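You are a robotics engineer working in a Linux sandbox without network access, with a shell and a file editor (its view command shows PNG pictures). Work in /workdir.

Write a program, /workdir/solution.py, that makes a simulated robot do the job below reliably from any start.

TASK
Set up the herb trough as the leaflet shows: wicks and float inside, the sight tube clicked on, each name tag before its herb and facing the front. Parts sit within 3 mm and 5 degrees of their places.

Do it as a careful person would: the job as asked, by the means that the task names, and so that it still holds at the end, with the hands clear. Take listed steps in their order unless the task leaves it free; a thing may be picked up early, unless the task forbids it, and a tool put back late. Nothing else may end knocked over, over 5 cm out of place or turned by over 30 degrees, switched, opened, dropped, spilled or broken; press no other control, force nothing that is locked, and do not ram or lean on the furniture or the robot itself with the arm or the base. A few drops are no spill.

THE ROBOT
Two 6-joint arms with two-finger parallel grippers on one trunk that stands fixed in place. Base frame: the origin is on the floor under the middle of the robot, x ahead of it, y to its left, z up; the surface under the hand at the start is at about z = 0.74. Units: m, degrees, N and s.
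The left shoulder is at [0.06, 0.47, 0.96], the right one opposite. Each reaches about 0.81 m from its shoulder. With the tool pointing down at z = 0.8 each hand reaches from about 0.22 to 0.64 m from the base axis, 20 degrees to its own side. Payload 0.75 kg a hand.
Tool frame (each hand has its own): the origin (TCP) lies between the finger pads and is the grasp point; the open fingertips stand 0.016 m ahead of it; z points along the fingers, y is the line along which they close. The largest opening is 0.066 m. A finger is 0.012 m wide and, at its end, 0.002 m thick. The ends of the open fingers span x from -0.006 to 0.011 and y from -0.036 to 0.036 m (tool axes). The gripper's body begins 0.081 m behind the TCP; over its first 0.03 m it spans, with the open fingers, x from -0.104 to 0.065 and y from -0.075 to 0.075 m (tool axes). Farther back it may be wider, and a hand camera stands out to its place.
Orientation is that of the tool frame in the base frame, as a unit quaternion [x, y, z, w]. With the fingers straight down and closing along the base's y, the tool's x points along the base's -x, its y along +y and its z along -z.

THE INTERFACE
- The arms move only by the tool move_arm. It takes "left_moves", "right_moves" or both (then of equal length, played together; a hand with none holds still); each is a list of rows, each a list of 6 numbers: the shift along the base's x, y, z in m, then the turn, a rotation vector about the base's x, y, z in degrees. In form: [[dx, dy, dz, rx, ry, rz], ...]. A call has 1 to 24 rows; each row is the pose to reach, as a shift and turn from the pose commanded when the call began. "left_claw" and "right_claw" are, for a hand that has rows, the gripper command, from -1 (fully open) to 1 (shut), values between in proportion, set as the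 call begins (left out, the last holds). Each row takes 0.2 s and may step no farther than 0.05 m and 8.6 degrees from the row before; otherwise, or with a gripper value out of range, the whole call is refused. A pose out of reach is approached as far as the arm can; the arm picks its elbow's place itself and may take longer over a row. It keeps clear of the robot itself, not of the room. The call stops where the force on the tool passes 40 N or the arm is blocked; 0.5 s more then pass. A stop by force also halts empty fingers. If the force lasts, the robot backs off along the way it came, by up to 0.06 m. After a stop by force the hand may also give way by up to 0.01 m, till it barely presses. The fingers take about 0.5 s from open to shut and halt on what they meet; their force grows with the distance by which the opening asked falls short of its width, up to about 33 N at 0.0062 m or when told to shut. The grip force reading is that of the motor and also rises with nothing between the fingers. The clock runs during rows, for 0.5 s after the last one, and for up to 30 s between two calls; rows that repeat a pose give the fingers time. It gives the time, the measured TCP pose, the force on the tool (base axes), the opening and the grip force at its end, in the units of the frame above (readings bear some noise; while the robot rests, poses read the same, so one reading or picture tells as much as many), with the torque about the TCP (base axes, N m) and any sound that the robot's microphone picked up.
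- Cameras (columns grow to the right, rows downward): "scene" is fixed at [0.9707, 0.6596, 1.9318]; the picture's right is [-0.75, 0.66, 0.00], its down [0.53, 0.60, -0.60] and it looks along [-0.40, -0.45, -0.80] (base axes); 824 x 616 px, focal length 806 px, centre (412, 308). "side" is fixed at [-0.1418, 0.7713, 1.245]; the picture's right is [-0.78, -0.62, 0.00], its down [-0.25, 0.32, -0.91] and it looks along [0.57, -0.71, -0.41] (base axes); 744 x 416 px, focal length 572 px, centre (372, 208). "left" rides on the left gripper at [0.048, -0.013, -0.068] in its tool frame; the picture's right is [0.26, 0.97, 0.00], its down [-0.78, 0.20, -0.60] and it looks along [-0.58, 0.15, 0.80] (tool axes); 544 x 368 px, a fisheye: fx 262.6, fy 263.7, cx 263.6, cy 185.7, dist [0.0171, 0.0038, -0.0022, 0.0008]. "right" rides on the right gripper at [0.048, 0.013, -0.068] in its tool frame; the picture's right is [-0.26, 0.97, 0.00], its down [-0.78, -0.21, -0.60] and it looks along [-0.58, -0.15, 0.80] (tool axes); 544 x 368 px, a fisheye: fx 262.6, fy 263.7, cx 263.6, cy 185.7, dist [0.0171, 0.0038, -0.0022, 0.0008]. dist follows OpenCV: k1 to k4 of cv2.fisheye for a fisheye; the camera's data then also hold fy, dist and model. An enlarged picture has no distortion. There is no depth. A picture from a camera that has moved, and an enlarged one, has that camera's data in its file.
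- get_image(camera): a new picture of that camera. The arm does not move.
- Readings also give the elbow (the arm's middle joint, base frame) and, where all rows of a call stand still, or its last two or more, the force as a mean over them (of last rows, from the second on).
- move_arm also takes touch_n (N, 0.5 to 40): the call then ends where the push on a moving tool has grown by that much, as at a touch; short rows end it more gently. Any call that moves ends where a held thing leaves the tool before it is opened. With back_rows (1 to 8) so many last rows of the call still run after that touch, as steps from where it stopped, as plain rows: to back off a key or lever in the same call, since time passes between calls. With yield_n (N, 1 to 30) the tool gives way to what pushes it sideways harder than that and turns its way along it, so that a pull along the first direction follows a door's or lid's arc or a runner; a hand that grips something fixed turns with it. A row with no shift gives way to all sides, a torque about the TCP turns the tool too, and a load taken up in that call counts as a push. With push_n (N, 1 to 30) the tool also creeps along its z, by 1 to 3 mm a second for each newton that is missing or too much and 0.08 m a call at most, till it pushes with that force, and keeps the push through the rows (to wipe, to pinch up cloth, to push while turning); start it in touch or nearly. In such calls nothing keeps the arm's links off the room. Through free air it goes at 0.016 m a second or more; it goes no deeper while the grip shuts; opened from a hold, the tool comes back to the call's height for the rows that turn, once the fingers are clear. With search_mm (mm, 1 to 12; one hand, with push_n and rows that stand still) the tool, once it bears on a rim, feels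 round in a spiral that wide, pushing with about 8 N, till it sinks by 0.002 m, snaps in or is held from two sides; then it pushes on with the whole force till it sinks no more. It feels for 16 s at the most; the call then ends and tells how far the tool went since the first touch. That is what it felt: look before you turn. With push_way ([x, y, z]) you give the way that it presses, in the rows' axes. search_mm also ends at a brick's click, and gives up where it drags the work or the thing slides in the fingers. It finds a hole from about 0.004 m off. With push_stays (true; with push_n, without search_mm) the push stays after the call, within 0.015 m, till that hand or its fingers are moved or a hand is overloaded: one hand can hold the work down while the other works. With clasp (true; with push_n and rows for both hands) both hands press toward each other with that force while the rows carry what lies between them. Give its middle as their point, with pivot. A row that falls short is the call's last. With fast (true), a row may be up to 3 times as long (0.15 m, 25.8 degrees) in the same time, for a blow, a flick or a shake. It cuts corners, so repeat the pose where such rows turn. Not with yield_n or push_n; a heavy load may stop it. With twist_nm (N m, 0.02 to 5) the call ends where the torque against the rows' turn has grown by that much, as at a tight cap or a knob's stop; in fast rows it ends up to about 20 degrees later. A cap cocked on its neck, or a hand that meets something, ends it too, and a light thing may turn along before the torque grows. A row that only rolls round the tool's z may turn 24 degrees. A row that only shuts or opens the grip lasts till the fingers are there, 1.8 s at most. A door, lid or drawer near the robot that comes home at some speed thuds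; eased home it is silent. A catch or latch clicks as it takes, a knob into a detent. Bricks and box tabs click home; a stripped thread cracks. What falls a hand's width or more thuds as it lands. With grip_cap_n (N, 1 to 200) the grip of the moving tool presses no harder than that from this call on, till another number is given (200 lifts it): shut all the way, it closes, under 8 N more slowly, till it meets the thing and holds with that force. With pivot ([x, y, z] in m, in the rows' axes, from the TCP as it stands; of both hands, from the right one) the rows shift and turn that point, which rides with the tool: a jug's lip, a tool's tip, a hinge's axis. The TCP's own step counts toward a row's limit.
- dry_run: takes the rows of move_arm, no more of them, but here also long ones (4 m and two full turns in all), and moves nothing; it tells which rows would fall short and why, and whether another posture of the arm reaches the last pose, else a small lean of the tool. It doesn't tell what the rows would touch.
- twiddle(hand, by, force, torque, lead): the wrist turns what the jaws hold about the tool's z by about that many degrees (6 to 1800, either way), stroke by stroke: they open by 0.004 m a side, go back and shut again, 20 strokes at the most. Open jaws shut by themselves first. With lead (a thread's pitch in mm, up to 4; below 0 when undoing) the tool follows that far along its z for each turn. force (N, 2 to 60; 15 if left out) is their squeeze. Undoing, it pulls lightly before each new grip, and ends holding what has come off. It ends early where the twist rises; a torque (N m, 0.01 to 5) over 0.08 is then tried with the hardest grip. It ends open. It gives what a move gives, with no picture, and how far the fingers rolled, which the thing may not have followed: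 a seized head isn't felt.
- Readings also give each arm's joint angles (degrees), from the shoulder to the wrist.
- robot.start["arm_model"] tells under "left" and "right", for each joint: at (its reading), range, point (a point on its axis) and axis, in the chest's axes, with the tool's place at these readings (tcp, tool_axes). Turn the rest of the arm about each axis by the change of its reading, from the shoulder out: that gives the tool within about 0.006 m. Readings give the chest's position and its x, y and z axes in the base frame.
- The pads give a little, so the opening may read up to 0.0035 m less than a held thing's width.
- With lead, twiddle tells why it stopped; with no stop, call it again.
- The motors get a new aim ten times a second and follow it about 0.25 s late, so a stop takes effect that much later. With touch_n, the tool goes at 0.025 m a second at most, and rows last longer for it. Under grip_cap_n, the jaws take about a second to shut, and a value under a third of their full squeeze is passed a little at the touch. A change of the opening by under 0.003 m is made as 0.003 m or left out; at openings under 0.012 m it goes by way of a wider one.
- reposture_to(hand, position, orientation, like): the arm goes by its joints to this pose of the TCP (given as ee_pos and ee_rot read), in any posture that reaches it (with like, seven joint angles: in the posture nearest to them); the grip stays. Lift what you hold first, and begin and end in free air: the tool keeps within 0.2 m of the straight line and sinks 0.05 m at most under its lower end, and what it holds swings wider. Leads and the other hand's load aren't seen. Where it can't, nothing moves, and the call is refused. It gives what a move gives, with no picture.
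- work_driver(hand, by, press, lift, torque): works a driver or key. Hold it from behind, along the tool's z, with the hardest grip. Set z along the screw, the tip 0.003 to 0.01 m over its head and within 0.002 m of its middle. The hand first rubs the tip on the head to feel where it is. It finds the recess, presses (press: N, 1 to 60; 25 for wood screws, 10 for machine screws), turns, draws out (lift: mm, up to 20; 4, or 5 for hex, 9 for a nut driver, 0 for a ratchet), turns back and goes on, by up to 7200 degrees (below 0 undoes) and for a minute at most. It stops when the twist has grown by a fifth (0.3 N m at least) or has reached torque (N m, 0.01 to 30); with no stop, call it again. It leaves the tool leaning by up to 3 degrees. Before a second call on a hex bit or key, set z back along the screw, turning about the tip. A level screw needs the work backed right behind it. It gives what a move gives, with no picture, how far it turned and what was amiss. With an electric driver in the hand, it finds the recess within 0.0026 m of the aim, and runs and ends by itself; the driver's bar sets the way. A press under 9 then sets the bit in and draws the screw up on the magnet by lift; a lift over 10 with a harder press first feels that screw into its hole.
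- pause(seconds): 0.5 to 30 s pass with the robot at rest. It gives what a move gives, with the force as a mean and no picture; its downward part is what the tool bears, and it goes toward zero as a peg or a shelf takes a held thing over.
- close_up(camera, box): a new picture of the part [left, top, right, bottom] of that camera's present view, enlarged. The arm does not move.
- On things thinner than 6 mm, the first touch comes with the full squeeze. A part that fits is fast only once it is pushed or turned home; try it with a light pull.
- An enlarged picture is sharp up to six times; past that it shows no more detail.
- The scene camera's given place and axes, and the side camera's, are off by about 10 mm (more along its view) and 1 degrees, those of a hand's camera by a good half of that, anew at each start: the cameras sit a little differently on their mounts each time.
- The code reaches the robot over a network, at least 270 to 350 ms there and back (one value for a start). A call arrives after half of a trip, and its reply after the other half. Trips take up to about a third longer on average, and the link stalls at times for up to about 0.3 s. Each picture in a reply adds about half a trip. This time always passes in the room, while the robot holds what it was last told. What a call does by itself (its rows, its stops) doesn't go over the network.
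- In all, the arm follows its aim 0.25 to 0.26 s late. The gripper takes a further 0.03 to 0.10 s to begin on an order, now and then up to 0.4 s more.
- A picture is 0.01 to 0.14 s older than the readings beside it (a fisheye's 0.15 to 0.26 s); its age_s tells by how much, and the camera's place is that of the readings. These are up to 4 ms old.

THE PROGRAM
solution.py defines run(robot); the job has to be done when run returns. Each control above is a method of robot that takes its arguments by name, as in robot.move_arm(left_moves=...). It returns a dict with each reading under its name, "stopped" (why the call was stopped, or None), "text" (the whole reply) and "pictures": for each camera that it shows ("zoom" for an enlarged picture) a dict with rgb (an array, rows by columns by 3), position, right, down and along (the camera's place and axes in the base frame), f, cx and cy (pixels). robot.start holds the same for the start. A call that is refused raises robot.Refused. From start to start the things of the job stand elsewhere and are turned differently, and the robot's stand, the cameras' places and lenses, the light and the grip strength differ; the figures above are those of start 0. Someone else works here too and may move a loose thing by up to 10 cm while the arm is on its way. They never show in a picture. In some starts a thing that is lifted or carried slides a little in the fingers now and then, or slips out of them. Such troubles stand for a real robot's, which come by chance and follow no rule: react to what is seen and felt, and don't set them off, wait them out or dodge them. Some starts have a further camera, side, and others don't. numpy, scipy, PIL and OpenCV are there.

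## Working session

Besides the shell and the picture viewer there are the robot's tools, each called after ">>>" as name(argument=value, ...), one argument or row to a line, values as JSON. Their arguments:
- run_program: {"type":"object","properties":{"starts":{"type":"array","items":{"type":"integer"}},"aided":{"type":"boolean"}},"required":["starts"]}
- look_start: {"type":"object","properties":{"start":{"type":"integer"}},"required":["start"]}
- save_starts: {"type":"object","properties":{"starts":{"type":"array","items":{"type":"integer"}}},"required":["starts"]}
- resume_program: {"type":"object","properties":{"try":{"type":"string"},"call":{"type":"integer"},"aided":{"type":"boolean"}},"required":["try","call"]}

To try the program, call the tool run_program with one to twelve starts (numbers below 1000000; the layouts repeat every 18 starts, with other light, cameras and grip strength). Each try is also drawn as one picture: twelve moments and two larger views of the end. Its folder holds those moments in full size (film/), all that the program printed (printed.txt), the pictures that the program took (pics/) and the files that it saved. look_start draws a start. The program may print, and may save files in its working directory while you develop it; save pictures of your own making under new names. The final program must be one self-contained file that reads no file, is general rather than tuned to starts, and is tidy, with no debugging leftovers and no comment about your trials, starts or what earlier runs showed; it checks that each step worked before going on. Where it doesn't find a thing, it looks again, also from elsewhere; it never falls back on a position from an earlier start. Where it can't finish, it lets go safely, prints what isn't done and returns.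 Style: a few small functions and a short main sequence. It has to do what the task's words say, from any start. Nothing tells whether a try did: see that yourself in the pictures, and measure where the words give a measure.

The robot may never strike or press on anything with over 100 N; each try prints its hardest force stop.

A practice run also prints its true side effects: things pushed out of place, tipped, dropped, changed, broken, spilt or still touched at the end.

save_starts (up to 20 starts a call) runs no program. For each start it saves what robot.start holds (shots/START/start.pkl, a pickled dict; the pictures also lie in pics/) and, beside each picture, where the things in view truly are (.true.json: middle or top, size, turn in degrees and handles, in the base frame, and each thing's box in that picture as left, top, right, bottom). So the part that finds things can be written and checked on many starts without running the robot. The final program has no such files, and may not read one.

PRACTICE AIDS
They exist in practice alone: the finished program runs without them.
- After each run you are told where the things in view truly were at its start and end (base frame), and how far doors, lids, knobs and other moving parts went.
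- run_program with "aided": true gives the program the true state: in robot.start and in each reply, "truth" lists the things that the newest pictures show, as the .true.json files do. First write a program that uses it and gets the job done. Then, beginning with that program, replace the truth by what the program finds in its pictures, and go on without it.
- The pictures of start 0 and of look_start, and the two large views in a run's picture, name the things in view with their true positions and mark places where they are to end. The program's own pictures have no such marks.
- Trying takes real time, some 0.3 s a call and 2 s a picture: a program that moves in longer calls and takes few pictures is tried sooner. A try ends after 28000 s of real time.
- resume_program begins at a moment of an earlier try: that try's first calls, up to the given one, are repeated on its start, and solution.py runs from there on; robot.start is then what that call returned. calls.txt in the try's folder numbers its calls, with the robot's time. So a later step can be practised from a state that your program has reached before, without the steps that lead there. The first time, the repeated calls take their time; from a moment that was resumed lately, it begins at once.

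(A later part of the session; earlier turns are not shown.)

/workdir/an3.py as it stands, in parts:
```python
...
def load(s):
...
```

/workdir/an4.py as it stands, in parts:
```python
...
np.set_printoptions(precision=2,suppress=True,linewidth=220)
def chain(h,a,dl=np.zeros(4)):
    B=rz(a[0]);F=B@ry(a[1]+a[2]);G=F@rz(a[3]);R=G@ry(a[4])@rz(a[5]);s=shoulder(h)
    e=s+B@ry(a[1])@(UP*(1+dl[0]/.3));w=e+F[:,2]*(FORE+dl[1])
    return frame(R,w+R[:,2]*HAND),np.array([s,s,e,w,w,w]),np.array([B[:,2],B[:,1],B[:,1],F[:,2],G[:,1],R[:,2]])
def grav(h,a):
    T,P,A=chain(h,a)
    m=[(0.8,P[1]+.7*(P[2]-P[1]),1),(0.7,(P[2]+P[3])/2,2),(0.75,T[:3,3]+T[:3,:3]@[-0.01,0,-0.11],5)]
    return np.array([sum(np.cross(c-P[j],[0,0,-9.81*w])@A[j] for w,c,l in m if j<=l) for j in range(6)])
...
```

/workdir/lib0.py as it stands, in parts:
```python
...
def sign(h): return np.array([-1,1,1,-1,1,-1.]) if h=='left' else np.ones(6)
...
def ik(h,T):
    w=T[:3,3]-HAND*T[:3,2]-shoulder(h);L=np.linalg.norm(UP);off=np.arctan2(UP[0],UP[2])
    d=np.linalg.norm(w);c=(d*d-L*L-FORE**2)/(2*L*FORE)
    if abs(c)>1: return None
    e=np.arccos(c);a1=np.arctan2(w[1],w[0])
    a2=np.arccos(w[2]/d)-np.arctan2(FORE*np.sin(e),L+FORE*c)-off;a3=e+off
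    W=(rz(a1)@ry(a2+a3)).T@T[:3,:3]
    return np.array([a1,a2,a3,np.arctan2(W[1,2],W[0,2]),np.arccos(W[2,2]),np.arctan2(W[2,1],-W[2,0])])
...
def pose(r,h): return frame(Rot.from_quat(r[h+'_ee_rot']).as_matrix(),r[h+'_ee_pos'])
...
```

View /workdir/v/a.png

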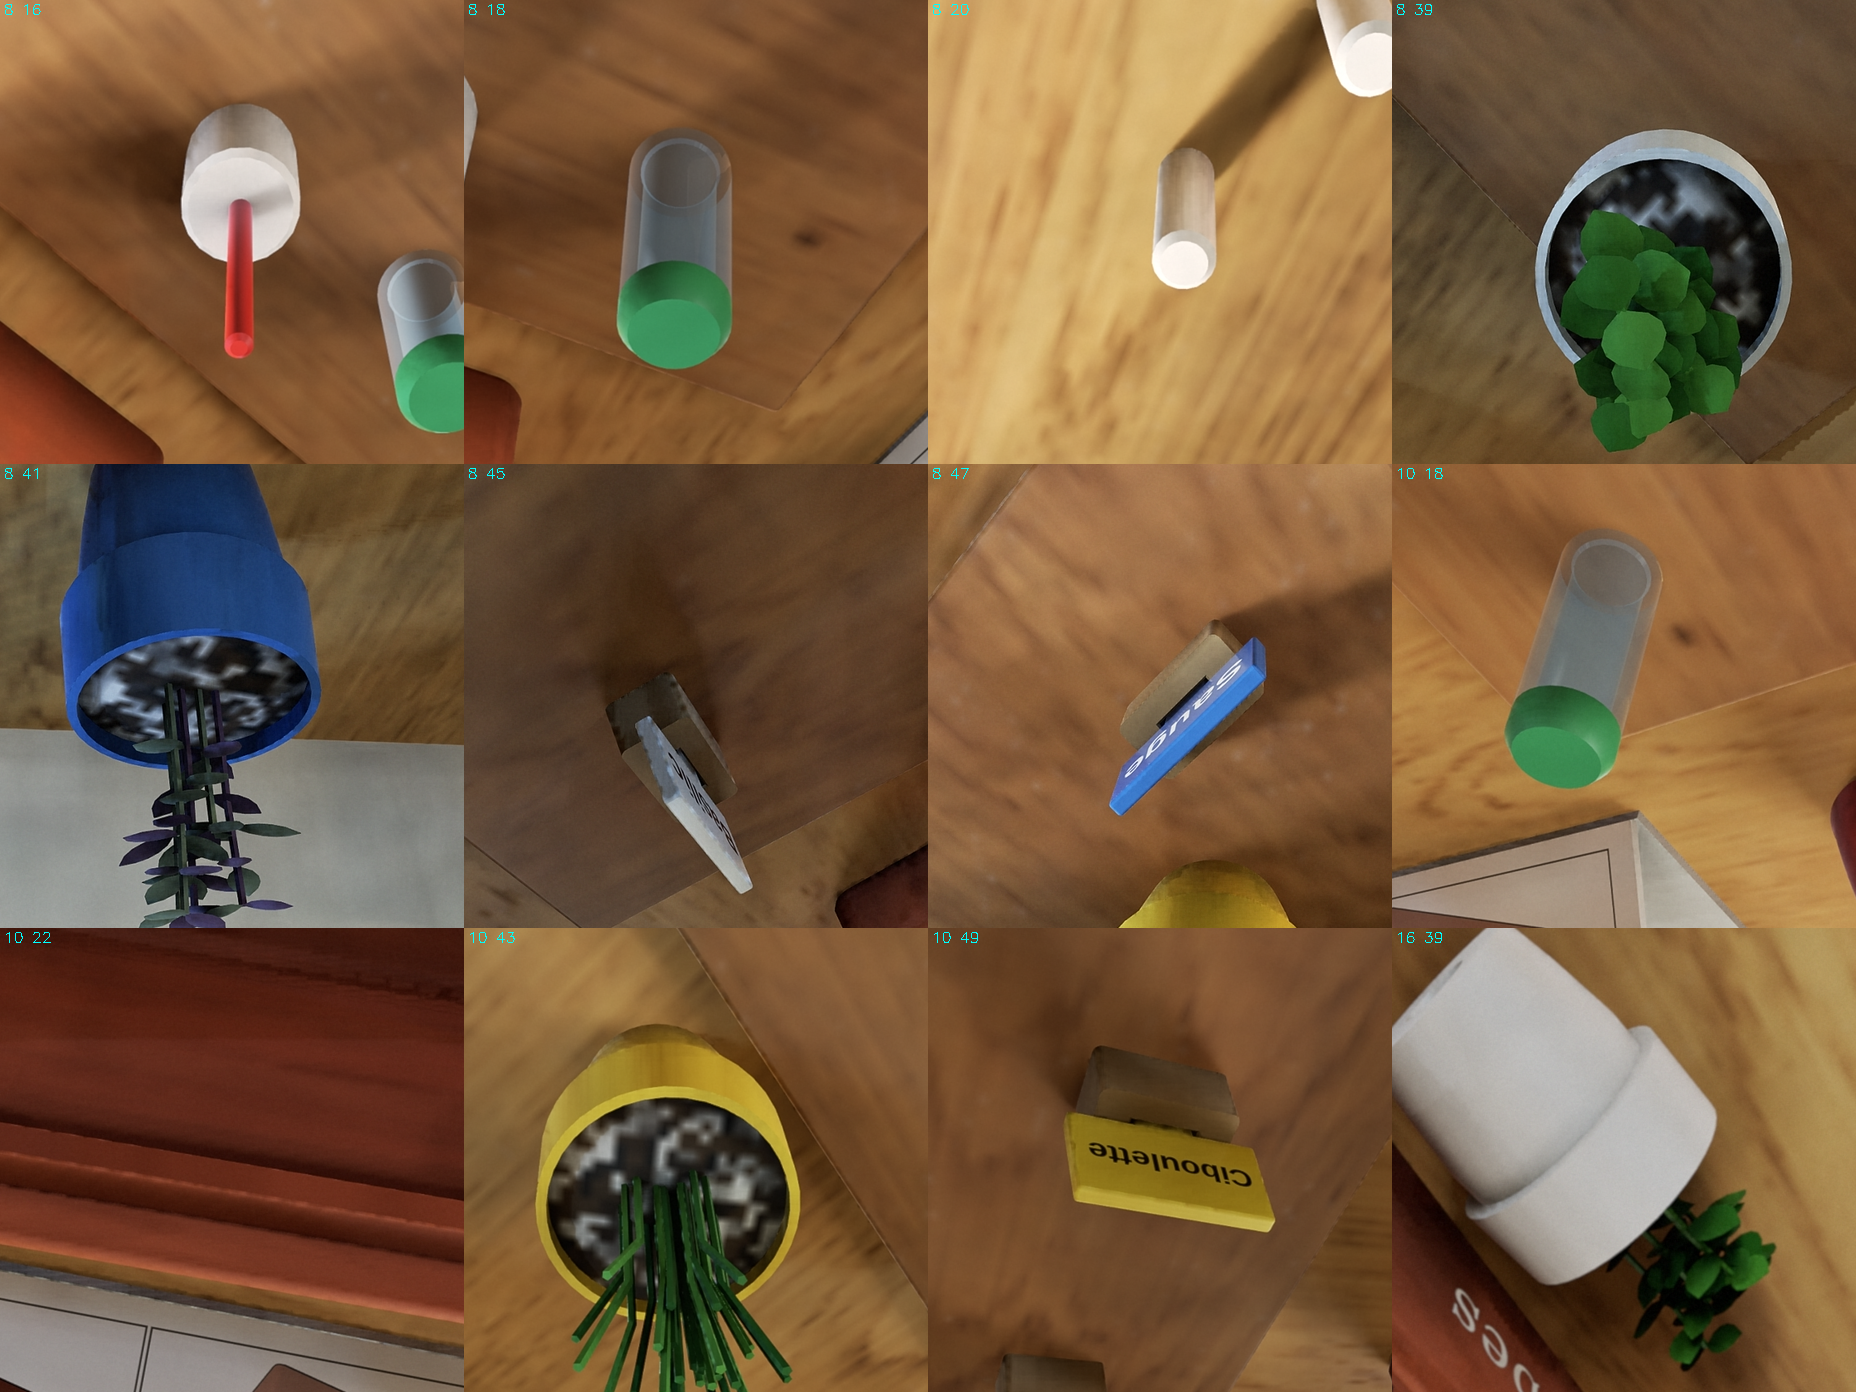

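View /workdir/v/b.png

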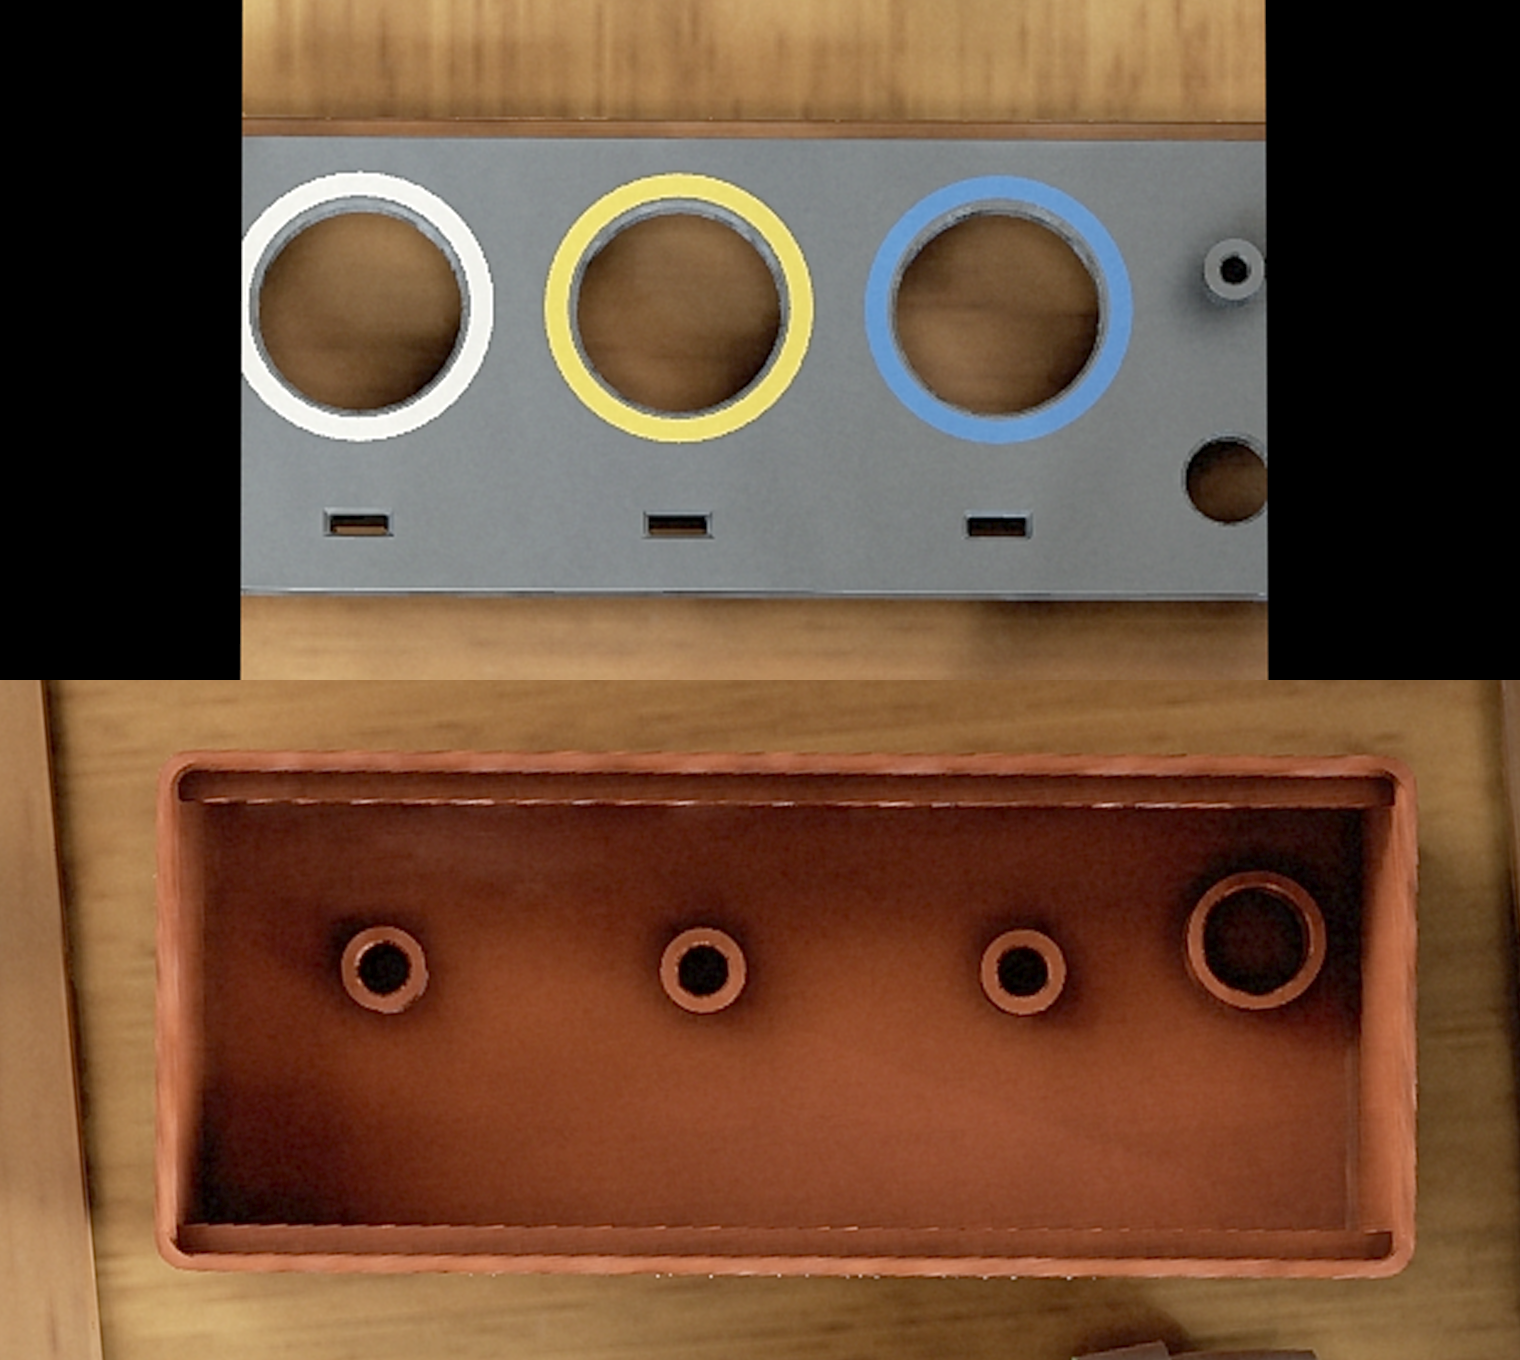

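```bash
cd /workdir; cat > an6.py <<'E'
from lib0 import *
import glob
np.set_printoptions(precision=3,suppress=True,linewidth=220)
src=open('an4.py').read();exec(src[src.index('def chain'):src.index('groups=')])
for f in sorted(glob.glob('runs/005*/log.pkl')):
    L=pickle.load(open(f,'rb'))
    for hand in('left','right'):
        D=[]
        for h,Ts,k,r in L['log']:
            if h!=hand or len(Ts)<6 or not np.allclose(Ts[-1],Ts[-2]): continue
            c=ik(h,Ts[-1]);a=ik(h,pose(r,h));v=c-ik(h,Ts[-5])
            if abs(v).max()<1e-6: continue
            D.append((np.degrees(c-a),np.degrees(v),grav(h,a),a))
        D=np.array(D);out=[]
        for j in range(6):
            m=abs(D[:,1,j])>0.4
            A=np.c_[np.sign(D[m,1,j]),D[m,2,j],np.ones(m.sum())];x=np.linalg.lstsq(A,D[m,0,j],rcond=1e-3)[0]
            out.append('%.2f g%.2f c%.2f ~%.2f'%(*x,(A@x-D[m,0,j]).std()))
        print(f[14:16],hand[0],' | '.join(out))
print(D[:,2].mean(0),D[:,2].std(0))
E
python3 an6.py
```

```text
1/ l 0.11 g0.00 c-0.36 ~0.37 | 0.66 g-0.46 c2.71 ~0.56 | 0.63 g1.52 c-4.38 ~0.80 | -0.09 g-1.45 c1.04 ~0.94 | 0.86 g3.39 c-1.80 ~0.84 | 0.42 g9.03 c-0.91 ~1.22
1/ r -0.08 g0.00 c0.09 ~0.36 | 0.55 g-0.26 c1.54 ~0.40 | 0.45 g-0.79 c1.82 ~0.46 | -0.13 g2.55 c-0.31 ~0.57 | 0.58 g4.26 c-0.69 ~0.59 | -0.08 g-57.93 c0.33 ~0.66
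10 l 0.09 g0.00 c-0.55 ~0.35 | 0.54 g-0.22 c1.23 ~0.71 | 0.48 g-0.37 c1.67 ~1.30 | 0.40 g-0.36 c0.87 ~0.56 | 0.34 g3.48 c-1.93 ~1.44 | 0.35 g-20.55 c-0.61 ~0.94
10 r 0.00 g0.00 c0.20 ~0.21 | 0.48 g-0.17 c1.16 ~0.33 | 0.36 g-1.90 c5.37 ~0.49 | 0.11 g2.25 c-0.39 ~0.55 | 0.27 g4.77 c-0.76 ~0.56 | 0.14 g80.48 c0.22 ~0.41
16 l 0.11 g0.00 c-0.41 ~0.29 | 0.78 g-0.29 c1.76 ~0.95 | 0.68 g-1.11 c3.50 ~1.52 | 0.19 g-0.89 c0.86 ~0.95 | -0.23 g4.85 c-1.94 ~1.54 | 0.64 g78.24 c-0.54 ~0.94
16 r -0.01 g0.00 c0.07 ~0.35 | 0.70 g-0.19 c1.07 ~0.21 | 0.78 g-0.97 c2.04 ~0.38 | 0.10 g3.04 c-0.41 ~0.40 | 0.40 g3.59 c-0.07 ~0.32 | -0.04 g36.40 c0.05 ~0.67
17 l 0.05 g0.00 c-0.36 ~0.33 | 0.63 g-0.40 c2.14 ~0.65 | 0.32 g0.19 c0.02 ~1.19 | -0.66 g-1.07 c1.55 ~1.42 | -0.50 g-1.08 c-1.00 ~1.18 | -0.46 g-169.52 c-1.39 ~1.50
17 r -0.03 g0.00 c0.08 ~0.22 | 0.68 g-0.16 c0.80 ~0.38 | 0.64 g-0.90 c2.17 ~0.60 | 0.19 g2.67 c-0.40 ~0.61 | 0.22 g2.86 c-0.32 ~0.59 | 0.26 g34.29 c0.12 ~0.64
5/ l 0.08 g0.00 c-0.25 ~0.33 | 0.63 g-0.25 c1.55 ~0.51 | 0.29 g-1.20 c4.16 ~0.83 | 0.50 g3.66 c0.97 ~0.43 | 0.37 g2.06 c-1.19 ~1.11 | 0.10 g130.28 c-0.37 ~0.38
5/ r 0.01 g0.00 c0.36 ~0.31 | 0.65 g-0.28 c1.39 ~0.47 | 0.41 g-0.97 c3.00 ~0.99 | 0.05 g0.40 c-0.72 ~0.41 | 0.27 g9.92 c-2.10 ~0.83 | 0.46 g-20.50 c0.42 ~0.50
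8/ l 0.04 g0.00 c-0.40 ~0.32 | 0.58 g-0.30 c1.52 ~0.82 | 0.39 g1.19 c-3.33 ~1.28 | 0.12 g0.59 c0.98 ~0.84 | -0.27 g3.85 c-1.60 ~1.30 | 0.29 g-143.45 c-0.88 ~0.78
8/ r 0.16 g0.00 c0.18 ~0.37 | 0.54 g-0.32 c1.44 ~0.30 | 0.13 g0.10 c-0.35 ~0.55 | 0.41 g3.61 c-0.29 ~0.50 | -0.16 g0.81 c-0.63 ~0.53 | 0.34 g7.78 c0.18 ~0.64
[ 0.     5.583  3.048 -0.049  0.038  0.002] [0.    1.798 0.325 0.178 0.145 0.005]
```

```bash
cd /workdir; ls; cat lib0.py; cat solution.py
```

```text
__pycache__
an1.py
an2.py
an3.py
an4.py
an5.py
an6.py
data
kin.py
lib0.py
mont.py
pics
runs
sfm.py
shots
solution.py
start0
tab.py
v
import numpy as np, pickle
from scipy.spatial.transform import Rotation as Rot
IDX=[0,1,3,4,5,6]
def rz(a): c,s=np.cos(a),np.sin(a); return np.array([[c,-s,0],[s,c,0],[0,0,1]])
def ry(a): c,s=np.cos(a),np.sin(a); return np.array([[c,0,s],[0,1,0],[-s,0,c]])
def rx(a): c,s=np.cos(a),np.sin(a); return np.array([[1,0,0],[0,c,-s],[0,s,c]])
def frame(R=np.eye(3),p=(0,0,0)):
    T=np.eye(4);T[:3,:3]=R;T[:3,3]=p;return T
UP=np.array([0.05955,0,0.3]);FORE=0.3;HAND=0.1998
def sign(h): return np.array([-1,1,1,-1,1,-1.]) if h=='left' else np.ones(6)
def shoulder(h): return np.array([0.06,0.47 if h=='left' else -0.47,0.96])
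LIM=np.radians([[-175,175],[-104,70],[14,178],[-175,175],[-105,126],[-175,175]])
def fk(h,a):
    B=rz(a[0]);F=B@ry(a[1]+a[2]);R=F@rz(a[3])@ry(a[4])@rz(a[5])
    return frame(R,shoulder(h)+B@ry(a[1])@UP+F[:,2]*FORE+R[:,2]*HAND)
def ik(h,T):
    w=T[:3,3]-HAND*T[:3,2]-shoulder(h);L=np.linalg.norm(UP);off=np.arctan2(UP[0],UP[2])
    d=np.linalg.norm(w);c=(d*d-L*L-FORE**2)/(2*L*FORE)
    if abs(c)>1: return None
    e=np.arccos(c);a1=np.arctan2(w[1],w[0])
    a2=np.arccos(w[2]/d)-np.arctan2(FORE*np.sin(e),L+FORE*c)-off;a3=e+off
    W=(rz(a1)@ry(a2+a3)).T@T[:3,:3]
    return np.array([a1,a2,a3,np.arctan2(W[1,2],W[0,2]),np.arccos(W[2,2]),np.arctan2(W[2,1],-W[2,0])])
def ok(a): return a is not None and (a>LIM[:,0]+0.03).all() and (a<LIM[:,1]-0.03).all()
def pose(r,h): return frame(Rot.from_quat(r[h+'_ee_rot']).as_matrix(),r[h+'_ee_pos'])
def joints(r,h): return np.radians(np.array(r[h+'_joint angles'])[IDX])*sign(h)
def row(A,B): return np.r_[B[:3,3]-A[:3,3],np.degrees(Rot.from_matrix(B[:3,:3]@A[:3,:3].T).as_rotvec())]
def campose(p): return frame(Rot.from_matrix(np.array([p['right'],p['down'],p['along']]).T).as_matrix(),p['position'])
class Dev:
    def __init__(s,robot):
        s.robot=robot;s.r=robot.start;s.cmd={h:pose(s.r,h) for h in('left','right')};s.log=[];s.pics=[]
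        s.mount={h:np.linalg.inv(pose(s.r,h))@campose(s.r['pictures'][h]) for h in('left','right')}
    def send(s,h,Ts,**k):
        rows=[row(s.cmd[h],T).tolist() for T in Ts]
        r=s.robot.move_arm(**{h+'_moves':rows},**k);s.r=r;s.cmd[h]=Ts[-1]
        s.log.append((h,Ts,k,{a:b for a,b in r.items() if a!='pictures'}))
        if r['stopped'] or not r['text'].startswith('time_s'): print('STOP',r['stopped'],r['text'][:300])
        return r
    def goj(s,h,a,hold=0,**k):
        a0=ik(h,s.cmd[h]);n=1
        while True:
            Ts=[fk(h,a0+(a-a0)*i/n) for i in range(n+1)]
            st=np.array([row(A,B) for A,B in zip(Ts,Ts[1:])])
            if np.linalg.norm(st[:,:3],axis=1).max()<0.04 and np.linalg.norm(st[:,3:],axis=1).max()<8: break
            n+=1
        Ts=Ts[1:]+[Ts[-1]]*hold
        for i in range(0,len(Ts),20): r=s.send(h,Ts[i:i+20],**k)
        return r
    def pic(s,cam,box=None,tag=''):
        r=s.robot.close_up(camera=cam,box=box) if box else s.robot.get_image(camera=cam)
        p=r['pictures']['zoom' if box else cam]
        s.pics.append(dict(cam=cam,pic=p,tag=tag,truth=r.get('truth'),r={a:b for a,b in s.r.items() if a not in('pictures','text')},cmd=dict(s.cmd)))
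        return p
    def save(s): pickle.dump(dict(log=s.log,pics=s.pics,start=s.robot.start),open('log.pkl','wb'))
def project(p,X):
    c=(np.atleast_2d(X)-p['position'])@np.array([p['right'],p['down'],p['along']]).T
    return c[:,:2]/c[:,2:]*p['f']+[p['cx'],p['cy']]
import sys; sys.path.insert(0,'/workdir')
from lib0 import *
def fishpx(p,c):
    r=np.hypot(c[0],c[1]);th=np.arctan2(r,c[2]);k=p['dist']
    td=th*(1+k[0]*th**2+k[1]*th**4+k[2]*th**6+k[3]*th**8)
    return np.array([p['f']*td*c[0]/r+p['cx'],p['fy']*td*c[1]/r+p['cy']])
def run(robot):
    D=Dev(robot);rng=np.random.default_rng(int(robot.start['left_ee_pos'][1]*1e4))
    tr={}
    for t in robot.start['truth']: tr.setdefault(t['name'],[]).append(np.array(t['centre']))
    def look(h,name,dist,half,k=0,az0=None):
        X=tr[name][min(k,len(tr[name])-1)]
        for it in range(2000):
            rad=np.arctan2(*(X-shoulder(h))[1::-1])
            az=rad+rng.uniform(-1.4,1.4) if az0 is None else az0;th=np.radians(rng.uniform(-15,40))
            R=rz(az)@ry(np.pi-th)@rz(rng.uniform(-.3,.3))
            d=np.array([-np.sin(0.33),0.1*(1 if h=='left' else -1),np.cos(0.33)])
            T=frame(R,X-R@(d*dist+D.mount[h][:3,3]))
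            a=ik(h,T)
            if ok(a) and a[2]>0.5 and a[4]>0.4 and T[2,3]>0.875 and abs(T[1,3])<0.47 and 0.27<T[0,3]<tr['herb trough'][0][0]+0.06: break
        else: print('none',h,name);return
        D.goj(h,a,2,**{h+'_claw':-1})
        c=np.linalg.inv(pose(D.r,h)@D.mount[h])@np.r_[X,1]
        u=fishpx(robot.start['pictures'][h],c)
        for hf in half:
            b=[max(0,int(u[0]-hf)),max(0,int(u[1]-hf)),min(544,int(u[0]+hf)),min(368,int(u[1]+hf))]
            D.pic(h,b,name)
    park={h:ik(h,frame(ry(np.pi),(0.33,0.42*s,1.05))) for h,s in(('left',1),('right',-1))}
    D.goj('right',park['right'])
    for h in('left','right'):
        if h=='left':
            for i in range(7): look(h,'herb trough',rng.uniform(.2,.34),[170])
            for i in range(8): look(h,'trough deck',rng.uniform(.2,.34),[170])
            for n,k in(('gauge float',0),('sight tube',0),('wick stick',0),('wick stick',1),('wick stick',2)): look(h,n,0.22,[180,60],k)
        else:
            for i in range(10): look(h,'herb trough',rng.uniform(.2,.34),[170])
            for n in('basil pot','sage pot','chives pot','basil name tag','sage name tag','chives name tag'): look(h,n,0.22,[180,70])
        for c in(-1,0,0.7):
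            D.goj(h,ik(h,D.cmd[h]),4,**{h+'_claw':c});D.pic(h,[150,70,390,240] if c<0 else [200,90,340,190],'fingers')
        D.goj(h,park[h],2,**{h+'_claw':-1})
    for cam in('scene','side'):
        sp=D.pic(cam)
        for n,hf in(('herb trough',130),('trough deck',130)):
            u=project(sp,tr[n][0])[0];H,W=sp['rgb'].shape[:2];hf=hf if cam=='scene' else 80
            try: D.pic(cam,[max(0,int(u[0]-hf)),max(0,int(u[1]-hf*.7)),min(W,int(u[0]+hf)),min(H,int(u[1]+hf*.7))],n)
            except robot.Refused as e: print(e)
    try: print({k:v for k,v in D.pic('left',[200,-60,340,80],'out').items() if k!='rgb'})
    except robot.Refused as e: print(e)
    D.save()
```

```bash
cd /workdir; cat an4.py; cat an6.py; cat mont.py; ls v | head -100
```

```text
from an3 import *
np.set_printoptions(precision=2,suppress=True,linewidth=220)
def chain(h,a,dl=np.zeros(4)):
    B=rz(a[0]);F=B@ry(a[1]+a[2]);G=F@rz(a[3]);R=G@ry(a[4])@rz(a[5]);s=shoulder(h)
    e=s+B@ry(a[1])@(UP*(1+dl[0]/.3));w=e+F[:,2]*(FORE+dl[1])
    return frame(R,w+R[:,2]*HAND),np.array([s,s,e,w,w,w]),np.array([B[:,2],B[:,1],B[:,1],F[:,2],G[:,1],R[:,2]])
def grav(h,a):
    T,P,A=chain(h,a)
    m=[(0.8,P[1]+.7*(P[2]-P[1]),1),(0.7,(P[2]+P[3])/2,2),(0.75,T[:3,3]+T[:3,:3]@[-0.01,0,-0.11],5)]
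    return np.array([sum(np.cross(c-P[j],[0,0,-9.81*w])@A[j] for w,c,l in m if j<=l) for j in range(6)])
groups=dict(off=6,mount=6,comp=6,back=6,base=6,ln=2,sg=6,gear=6)
prior=dict(off=[4]*6,mount=[4,4,4,.6,.6,.6],comp=[1,1,1,2,2,5],back=[.3]*6,base=[10,10,10,1,1,1],ln=[3,3],sg=[.5]*6,gear=[1]*6)
def model(h,a,g,tau,M,p):
    q=a+np.radians(p['off']+p['comp']*g+p['back']*tau+p['sg']*np.tanh(g/.05)+p['gear']*(a-[0,.3,1.5,0,1.2,0]))
    T=chain(h,q,p['ln']/1000)[0]
    Rb=Rot.from_rotvec(np.radians(p['base'][3:])).as_matrix()
    return frame(Rb,p['base'][:3]/1000+shoulder(h)-Rb@shoulder(h))@T@M@frame(Rot.from_rotvec(np.radians(p['mount'][3:])).as_matrix(),p['mount'][:3]/1000)
for s in sys.argv[2:]:
    S=load(s);D=[]
    for k,h in enumerate(S['hand']):
        if S['cnt'][k]<75: continue
        T=pose(S['r'][k],h);M=np.linalg.inv(T)@S['C0'][k];a=ik(h,T)
        lag=np.degrees(ik(h,S['cmd'][k][h])-a)
        D.append([h,a,grav(h,a),lag,M,S['C'][k]])
    for h in('left','right'):
        l=np.array([d[3] for d in D if d[0]==h]);mid=(l.max(0)+l.min(0))/2;w=(l.max(0)-l.min(0))/2
        for d in D:
            if d[0]==h: d[3]=np.clip((d[3]-mid)/w*2,-1,1)
    for use in [u.split('+') for u in sys.argv[1].split(',')]:
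        pr=np.concatenate([prior[g] for g in use]);n=len(pr)
        def unpack(x):
            p={g:np.zeros(groups[g]) for g in groups};i=0
            for g in use: p[g]=x[i:i+groups[g]];i+=groups[g]
            return p
        def res(x):
            p=dict(left=unpack(x[4:4+n]),right=unpack(x[4+n:]));out=[]
            for h,a,g,tau,M,C in D:
                c=np.array([.45,0,.74]);Rz=rz(np.radians(x[3]));C=frame(Rz@C[:3,:3],c+Rz@(C[:3,3]-c)*(1+x[0]/1000)+[x[1]/1000,x[2]/1000,0])
                Cm=model(h,a,g,tau,M,p[h]);O=frame(p=(0,-.04,.15))
                out.append(row(Cm@O,C@O)*[1e3,1e3,1e3,1,1,1])
            return np.array(out)
        class f: x=np.zeros(4+2*n)
        sg=np.array([.3,.3,.3,.08,.08,.08]);P=np.r_[[30]*4,pr,pr]**-2.
        for it in range(4):
            r=(res(f.x)/sg).ravel()
            J=np.array([((res(f.x+1e-4*e)/sg).ravel()-r)/1e-4 for e in np.eye(len(f.x))]).T
            w=np.ones(len(r)) if it<2 else 1/np.sqrt(1+(r/2)**2)
            f.x=f.x-np.linalg.solve(J.T@(w[:,None]*J)+np.diag(P),J.T@(w*r)+P*f.x)
        print(s,len(D),'+'.join(use),'rms',res(f.x).std(0),'gauge',f.x[:4])
    for j in(0,1): print('    ',' '.join(f'{g} {v}' for g,v in unpack(f.x[4+j*n:4+j*n+n]).items() if g in use))
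from lib0 import *
import glob
np.set_printoptions(precision=3,suppress=True,linewidth=220)
src=open('an4.py').read();exec(src[src.index('def chain'):src.index('groups=')])
for f in sorted(glob.glob('runs/005*/log.pkl')):
    L=pickle.load(open(f,'rb'))
    for hand in('left','right'):
        D=[]
        for h,Ts,k,r in L['log']:
            if h!=hand or len(Ts)<6 or not np.allclose(Ts[-1],Ts[-2]): continue
            c=ik(h,Ts[-1]);a=ik(h,pose(r,h));v=c-ik(h,Ts[-5])
            if abs(v).max()<1e-6: continue
            D.append((np.degrees(c-a),np.degrees(v),grav(h,a),a))
        D=np.array(D);out=[]
        for j in range(6):
            m=abs(D[:,1,j])>0.4
            A=np.c_[np.sign(D[m,1,j]),D[m,2,j],np.ones(m.sum())];x=np.linalg.lstsq(A,D[m,0,j],rcond=1e-3)[0]
            out.append('%.2f g%.2f c%.2f ~%.2f'%(*x,(A@x-D[m,0,j]).std()))
        print(f[14:16],hand[0],' | '.join(out))
print(D[:,2].mean(0),D[:,2].std(0))
import sys,numpy as np,cv2
from PIL import Image
def mont(ims,cols,out,w=None,labels=None):
    ims=[np.array(Image.open(i).convert('RGB')) if isinstance(i,str) else i for i in ims]
    if w: ims=[cv2.resize(i,(w,int(i.shape[0]*w/i.shape[1])),interpolation=cv2.INTER_AREA if w<i.shape[1] else cv2.INTER_CUBIC) for i in ims]
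    H=max(i.shape[0] for i in ims);W=max(i.shape[1] for i in ims)
    rows=-(-len(ims)//cols)
    M=np.zeros((rows*H,cols*W,3),np.uint8)
    for k,i in enumerate(ims):
        M[k//cols*H:k//cols*H+i.shape[0],k%cols*W:k%cols*W+i.shape[1]]=i
        if labels: cv2.putText(M,str(labels[k]),(k%cols*W+3,k//cols*H+14),0,0.5,(0,255,255),1)
    Image.fromarray(M).save(out)
if __name__=='__main__':
    mont(sys.argv[4:],int(sys.argv[2]),sys.argv[1],int(sys.argv[3]) or None,[s.split('/')[-1][:-4] for s in sys.argv[4:]])
a.png
b.png
m0.png
m1.png
```

View /workdir/start0/pics/000_scene.png

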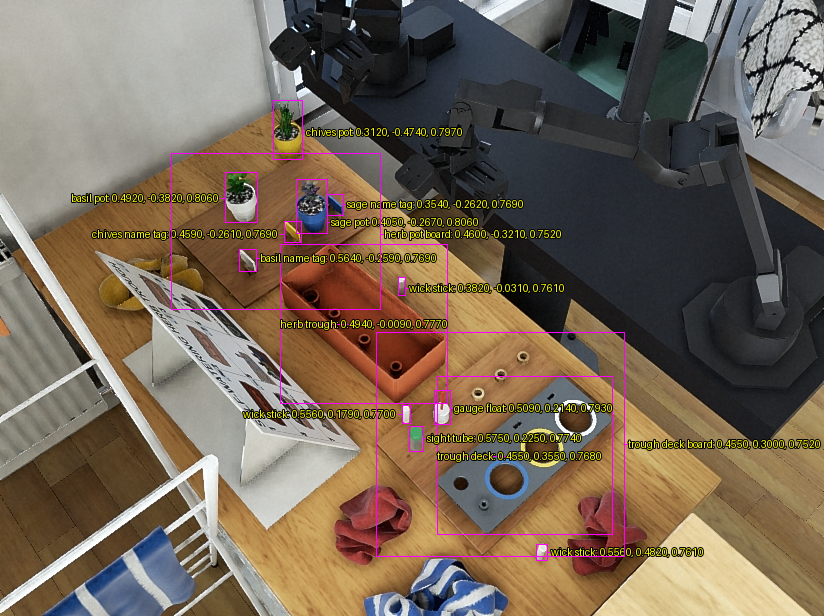

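```bash
cd /workdir; ls runs runs/005_start8 runs/005_start8/pics | head -100; cat shots/0/pics/*scene.true.json | head -c 3000; cat tab.py
```

```text
runs:
002_start16
003_start0
003_start3
004_start16
005_start1
005_start10
005_start16
005_start17
005_start5
005_start8

runs/005_start8:
calls.txt
film
film.png
log.pkl
pics
printed.txt
solution.py

runs/005_start8/pics:
000_left.json
000_left.png
000_right.json
000_right.png
000_scene.json
000_scene.png
000_side.json
000_side.png
003_zoom.json
003_zoom.png
006_zoom.json
006_zoom.png
008_zoom.json
008_zoom.png
011_zoom.json
011_zoom.png
013_zoom.json
013_zoom.png
016_zoom.json
016_zoom.png
018_zoom.json
018_zoom.png
021_zoom.json
021_zoom.png
023_zoom.json
023_zoom.png
026_zoom.json
026_zoom.png
028_zoom.json
028_zoom.png
031_zoom.json
031_zoom.png
034_zoom.json
034_zoom.png
036_zoom.json
036_zoom.png
039_zoom.json
039_zoom.png
041_zoom.json
041_zoom.png
042_zoom.json
042_zoom.png
045_zoom.json
045_zoom.png
046_zoom.json
046_zoom.png
048_zoom.json
048_zoom.png
049_zoom.json
049_zoom.png
052_zoom.json
052_zoom.png
053_zoom.json
053_zoom.png
055_zoom.json
055_zoom.png
056_zoom.json
056_zoom.png
059_zoom.json
059_zoom.png
061_zoom.json
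061_zoom.png
063_zoom.json
063_zoom.png
068_zoom.json
068_zoom.png
070_zoom.json
070_zoom.png
072_zoom.json
072_zoom.png
075_zoom.json
075_zoom.png
077_zoom.json
077_zoom.png
080_zoom.json
080_zoom.png
083_zoom.json
083_zoom.png
{"time_s": 0.0, "things": [{"name": "herb trough", "centre": [0.494, -0.009, 0.777], "size": [0.3, 0.124, 0.075], "yaw": -87.0, "tilt": 0, "foot_top_z": [0.74, 0.815], "box": [280, 244, 447, 403]}, {"name": "trough deck", "centre": [0.455, 0.355, 0.768], "size": [0.29, 0.114, 0.023], "yaw": 0.0, "tilt": 0, "foot_top_z": [0.757, 0.78], "box": [437, 376, 612, 534]}, {"name": "basil pot", "centre": [0.492, -0.382, 0.806], "size": [0.058, 0.058, 0.114], "yaw": -18.0, "tilt": 0, "foot_top_z": [0.749, 0.863], "box": [225, 172, 257, 222]}, {"name": "basil name tag", "centre": [0.564, -0.259, 0.769], "size": [0.044, 0.004, 0.037], "yaw": -89.0, "tilt": 0, "foot_top_z": [0.751, 0.788], "box": [239, 249, 256, 271]}, {"name": "wick stick", "centre": [0.382, -0.031, 0.761], "size": [0.012, 0.012, 0.041], "yaw": 120.0, "tilt": 0, "foot_top_z": [0.74, 0.781], "box": [398, 277, 405, 295]}, {"name": "chives pot", "centre": [0.312, -0.474, 0.797], "size": [0.058, 0.058, 0.114], "yaw": -28.0, "tilt": 0, "foot_top_z": [0.74, 0.854], "box": [273, 100, 302, 159]}, {"name": "chives name tag", "centre": [0.459, -0.261, 0.769], "size": [0.044, 0.004, 0.037], "yaw": -89.0, "tilt": 0, "foot_top_z": [0.751, 0.788], "box": [284, 221, 301, 242]}, {"name": "wick stick", "centre": [0.556, 0.482, 0.761], "size": [0.012, 0.012, 0.041], "yaw": 31.0, "tilt": 0, "foot_top_z": [0.74, 0.781], "box": [536, 544, 547, 560]}, {"name": "sage pot", "centre": [0.405, -0.267, 0.806], "size": [0.058, 0.058, 0.114], "yaw": 90.0, "tilt": 0, "foot_top_z": [0.749, 0.863], "box": [296, 179, 327, 233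]}, {"name": "sage name tag", "centre": [0.354, -0.262, 0.769], "size": [0.044, 0.004, 0.037], "yaw": -89.0, "tilt": 0, "foot_top_z": [0.751, 0.788], "box": [327, 194, 343, 215]}, {"name": "wick stick", "centre": [0.556, 0.179, 0.77], "size": [0.012, 0.012, 0.041], "yaw": 42.0, "tilt": 0, "foot_top_z": [0.749, 0.79], "box": [402, 405, 410, 423]}, {"name": "gauge float", "centre": [0.509, 0.214, 0.793], "size": [0.026, 0.026, 0.088], "yaw": -15.0, "tilt": 0, "foot_top_z": [0.749, 0.837], "box": [434, 390, 450, 424]}, {"name": "sight tube", "centre": [0.575, 0.225, 0.774], "size": [0.022, 0.022, 0.05], "yaw": 90.0, "tilt": 0, "foot_top_z": [0.749, 0.799], "box": [409, 426, 423, 451]}, {"name": "herb pot board", "centre": [0.46, -0.321, 0.752], "size": [0.25, 0.33, 0.024], "yaw": -89.0, "tilt": 0, "foot_top_z": [0.74, 0.764], "box": [171, 153, 380, 309]}, {"name": "trough deck board", "centre": [0.455, 0.3, 0.752], "size": [0.25, 0.33, 0.025], "yaw": -90.0, "tilt": 0, "foot_top_z": [0.74, 0.765], "box": [376, 332, 624, 556]}]}import json,pickle,numpy as np,glob
def truth(s):
    out=[]
    for f in sorted(glob.glob(f'shots/{s}/pics/000_*.true.json')):
        for x in json.load(open(f))['things']:
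            key=(x['name'],tuple(x.get('centre',x.get('top',[]))))
            m=[i for i,y in enumerate(out) if (y['name'],tuple(y.get('centre',y.get('top',[]))))==key]
            if not m: out.append(x)
            elif 'size' in x: out[m[0]]=x
    return out
if __name__=='__main__':
  for name in ['herb trough','trough deck','trough deck board','herb pot board','gauge float','sight tube','basil pot','chives pot','sage pot','basil name tag','sage name tag','wick stick']:
    print('==',name)
    for s in range(18):
        print('  ',s,' | '.join(f"{x.get('centre')} y{x.get('yaw')} t{x.get('tilt')}" for x in truth(s) if x['name']==name))
  print(set(x['name'] for s in range(18) for x in truth(s)))
  print([x for s in range(18) for x in truth(s) if 'size' not in x])
  for s in range(18):
    d=pickle.load(open(f'shots/{s}/start.pkl','rb'))
    print(s, d['left_ee_pos'], d['right_ee_pos'], d['chest position'], {k:(np.round(v['position'],2).tolist(),v['f']) for k,v in d['pictures'].items() if k in('scene','side')},d['arm_model']['left']['point'][1])
```

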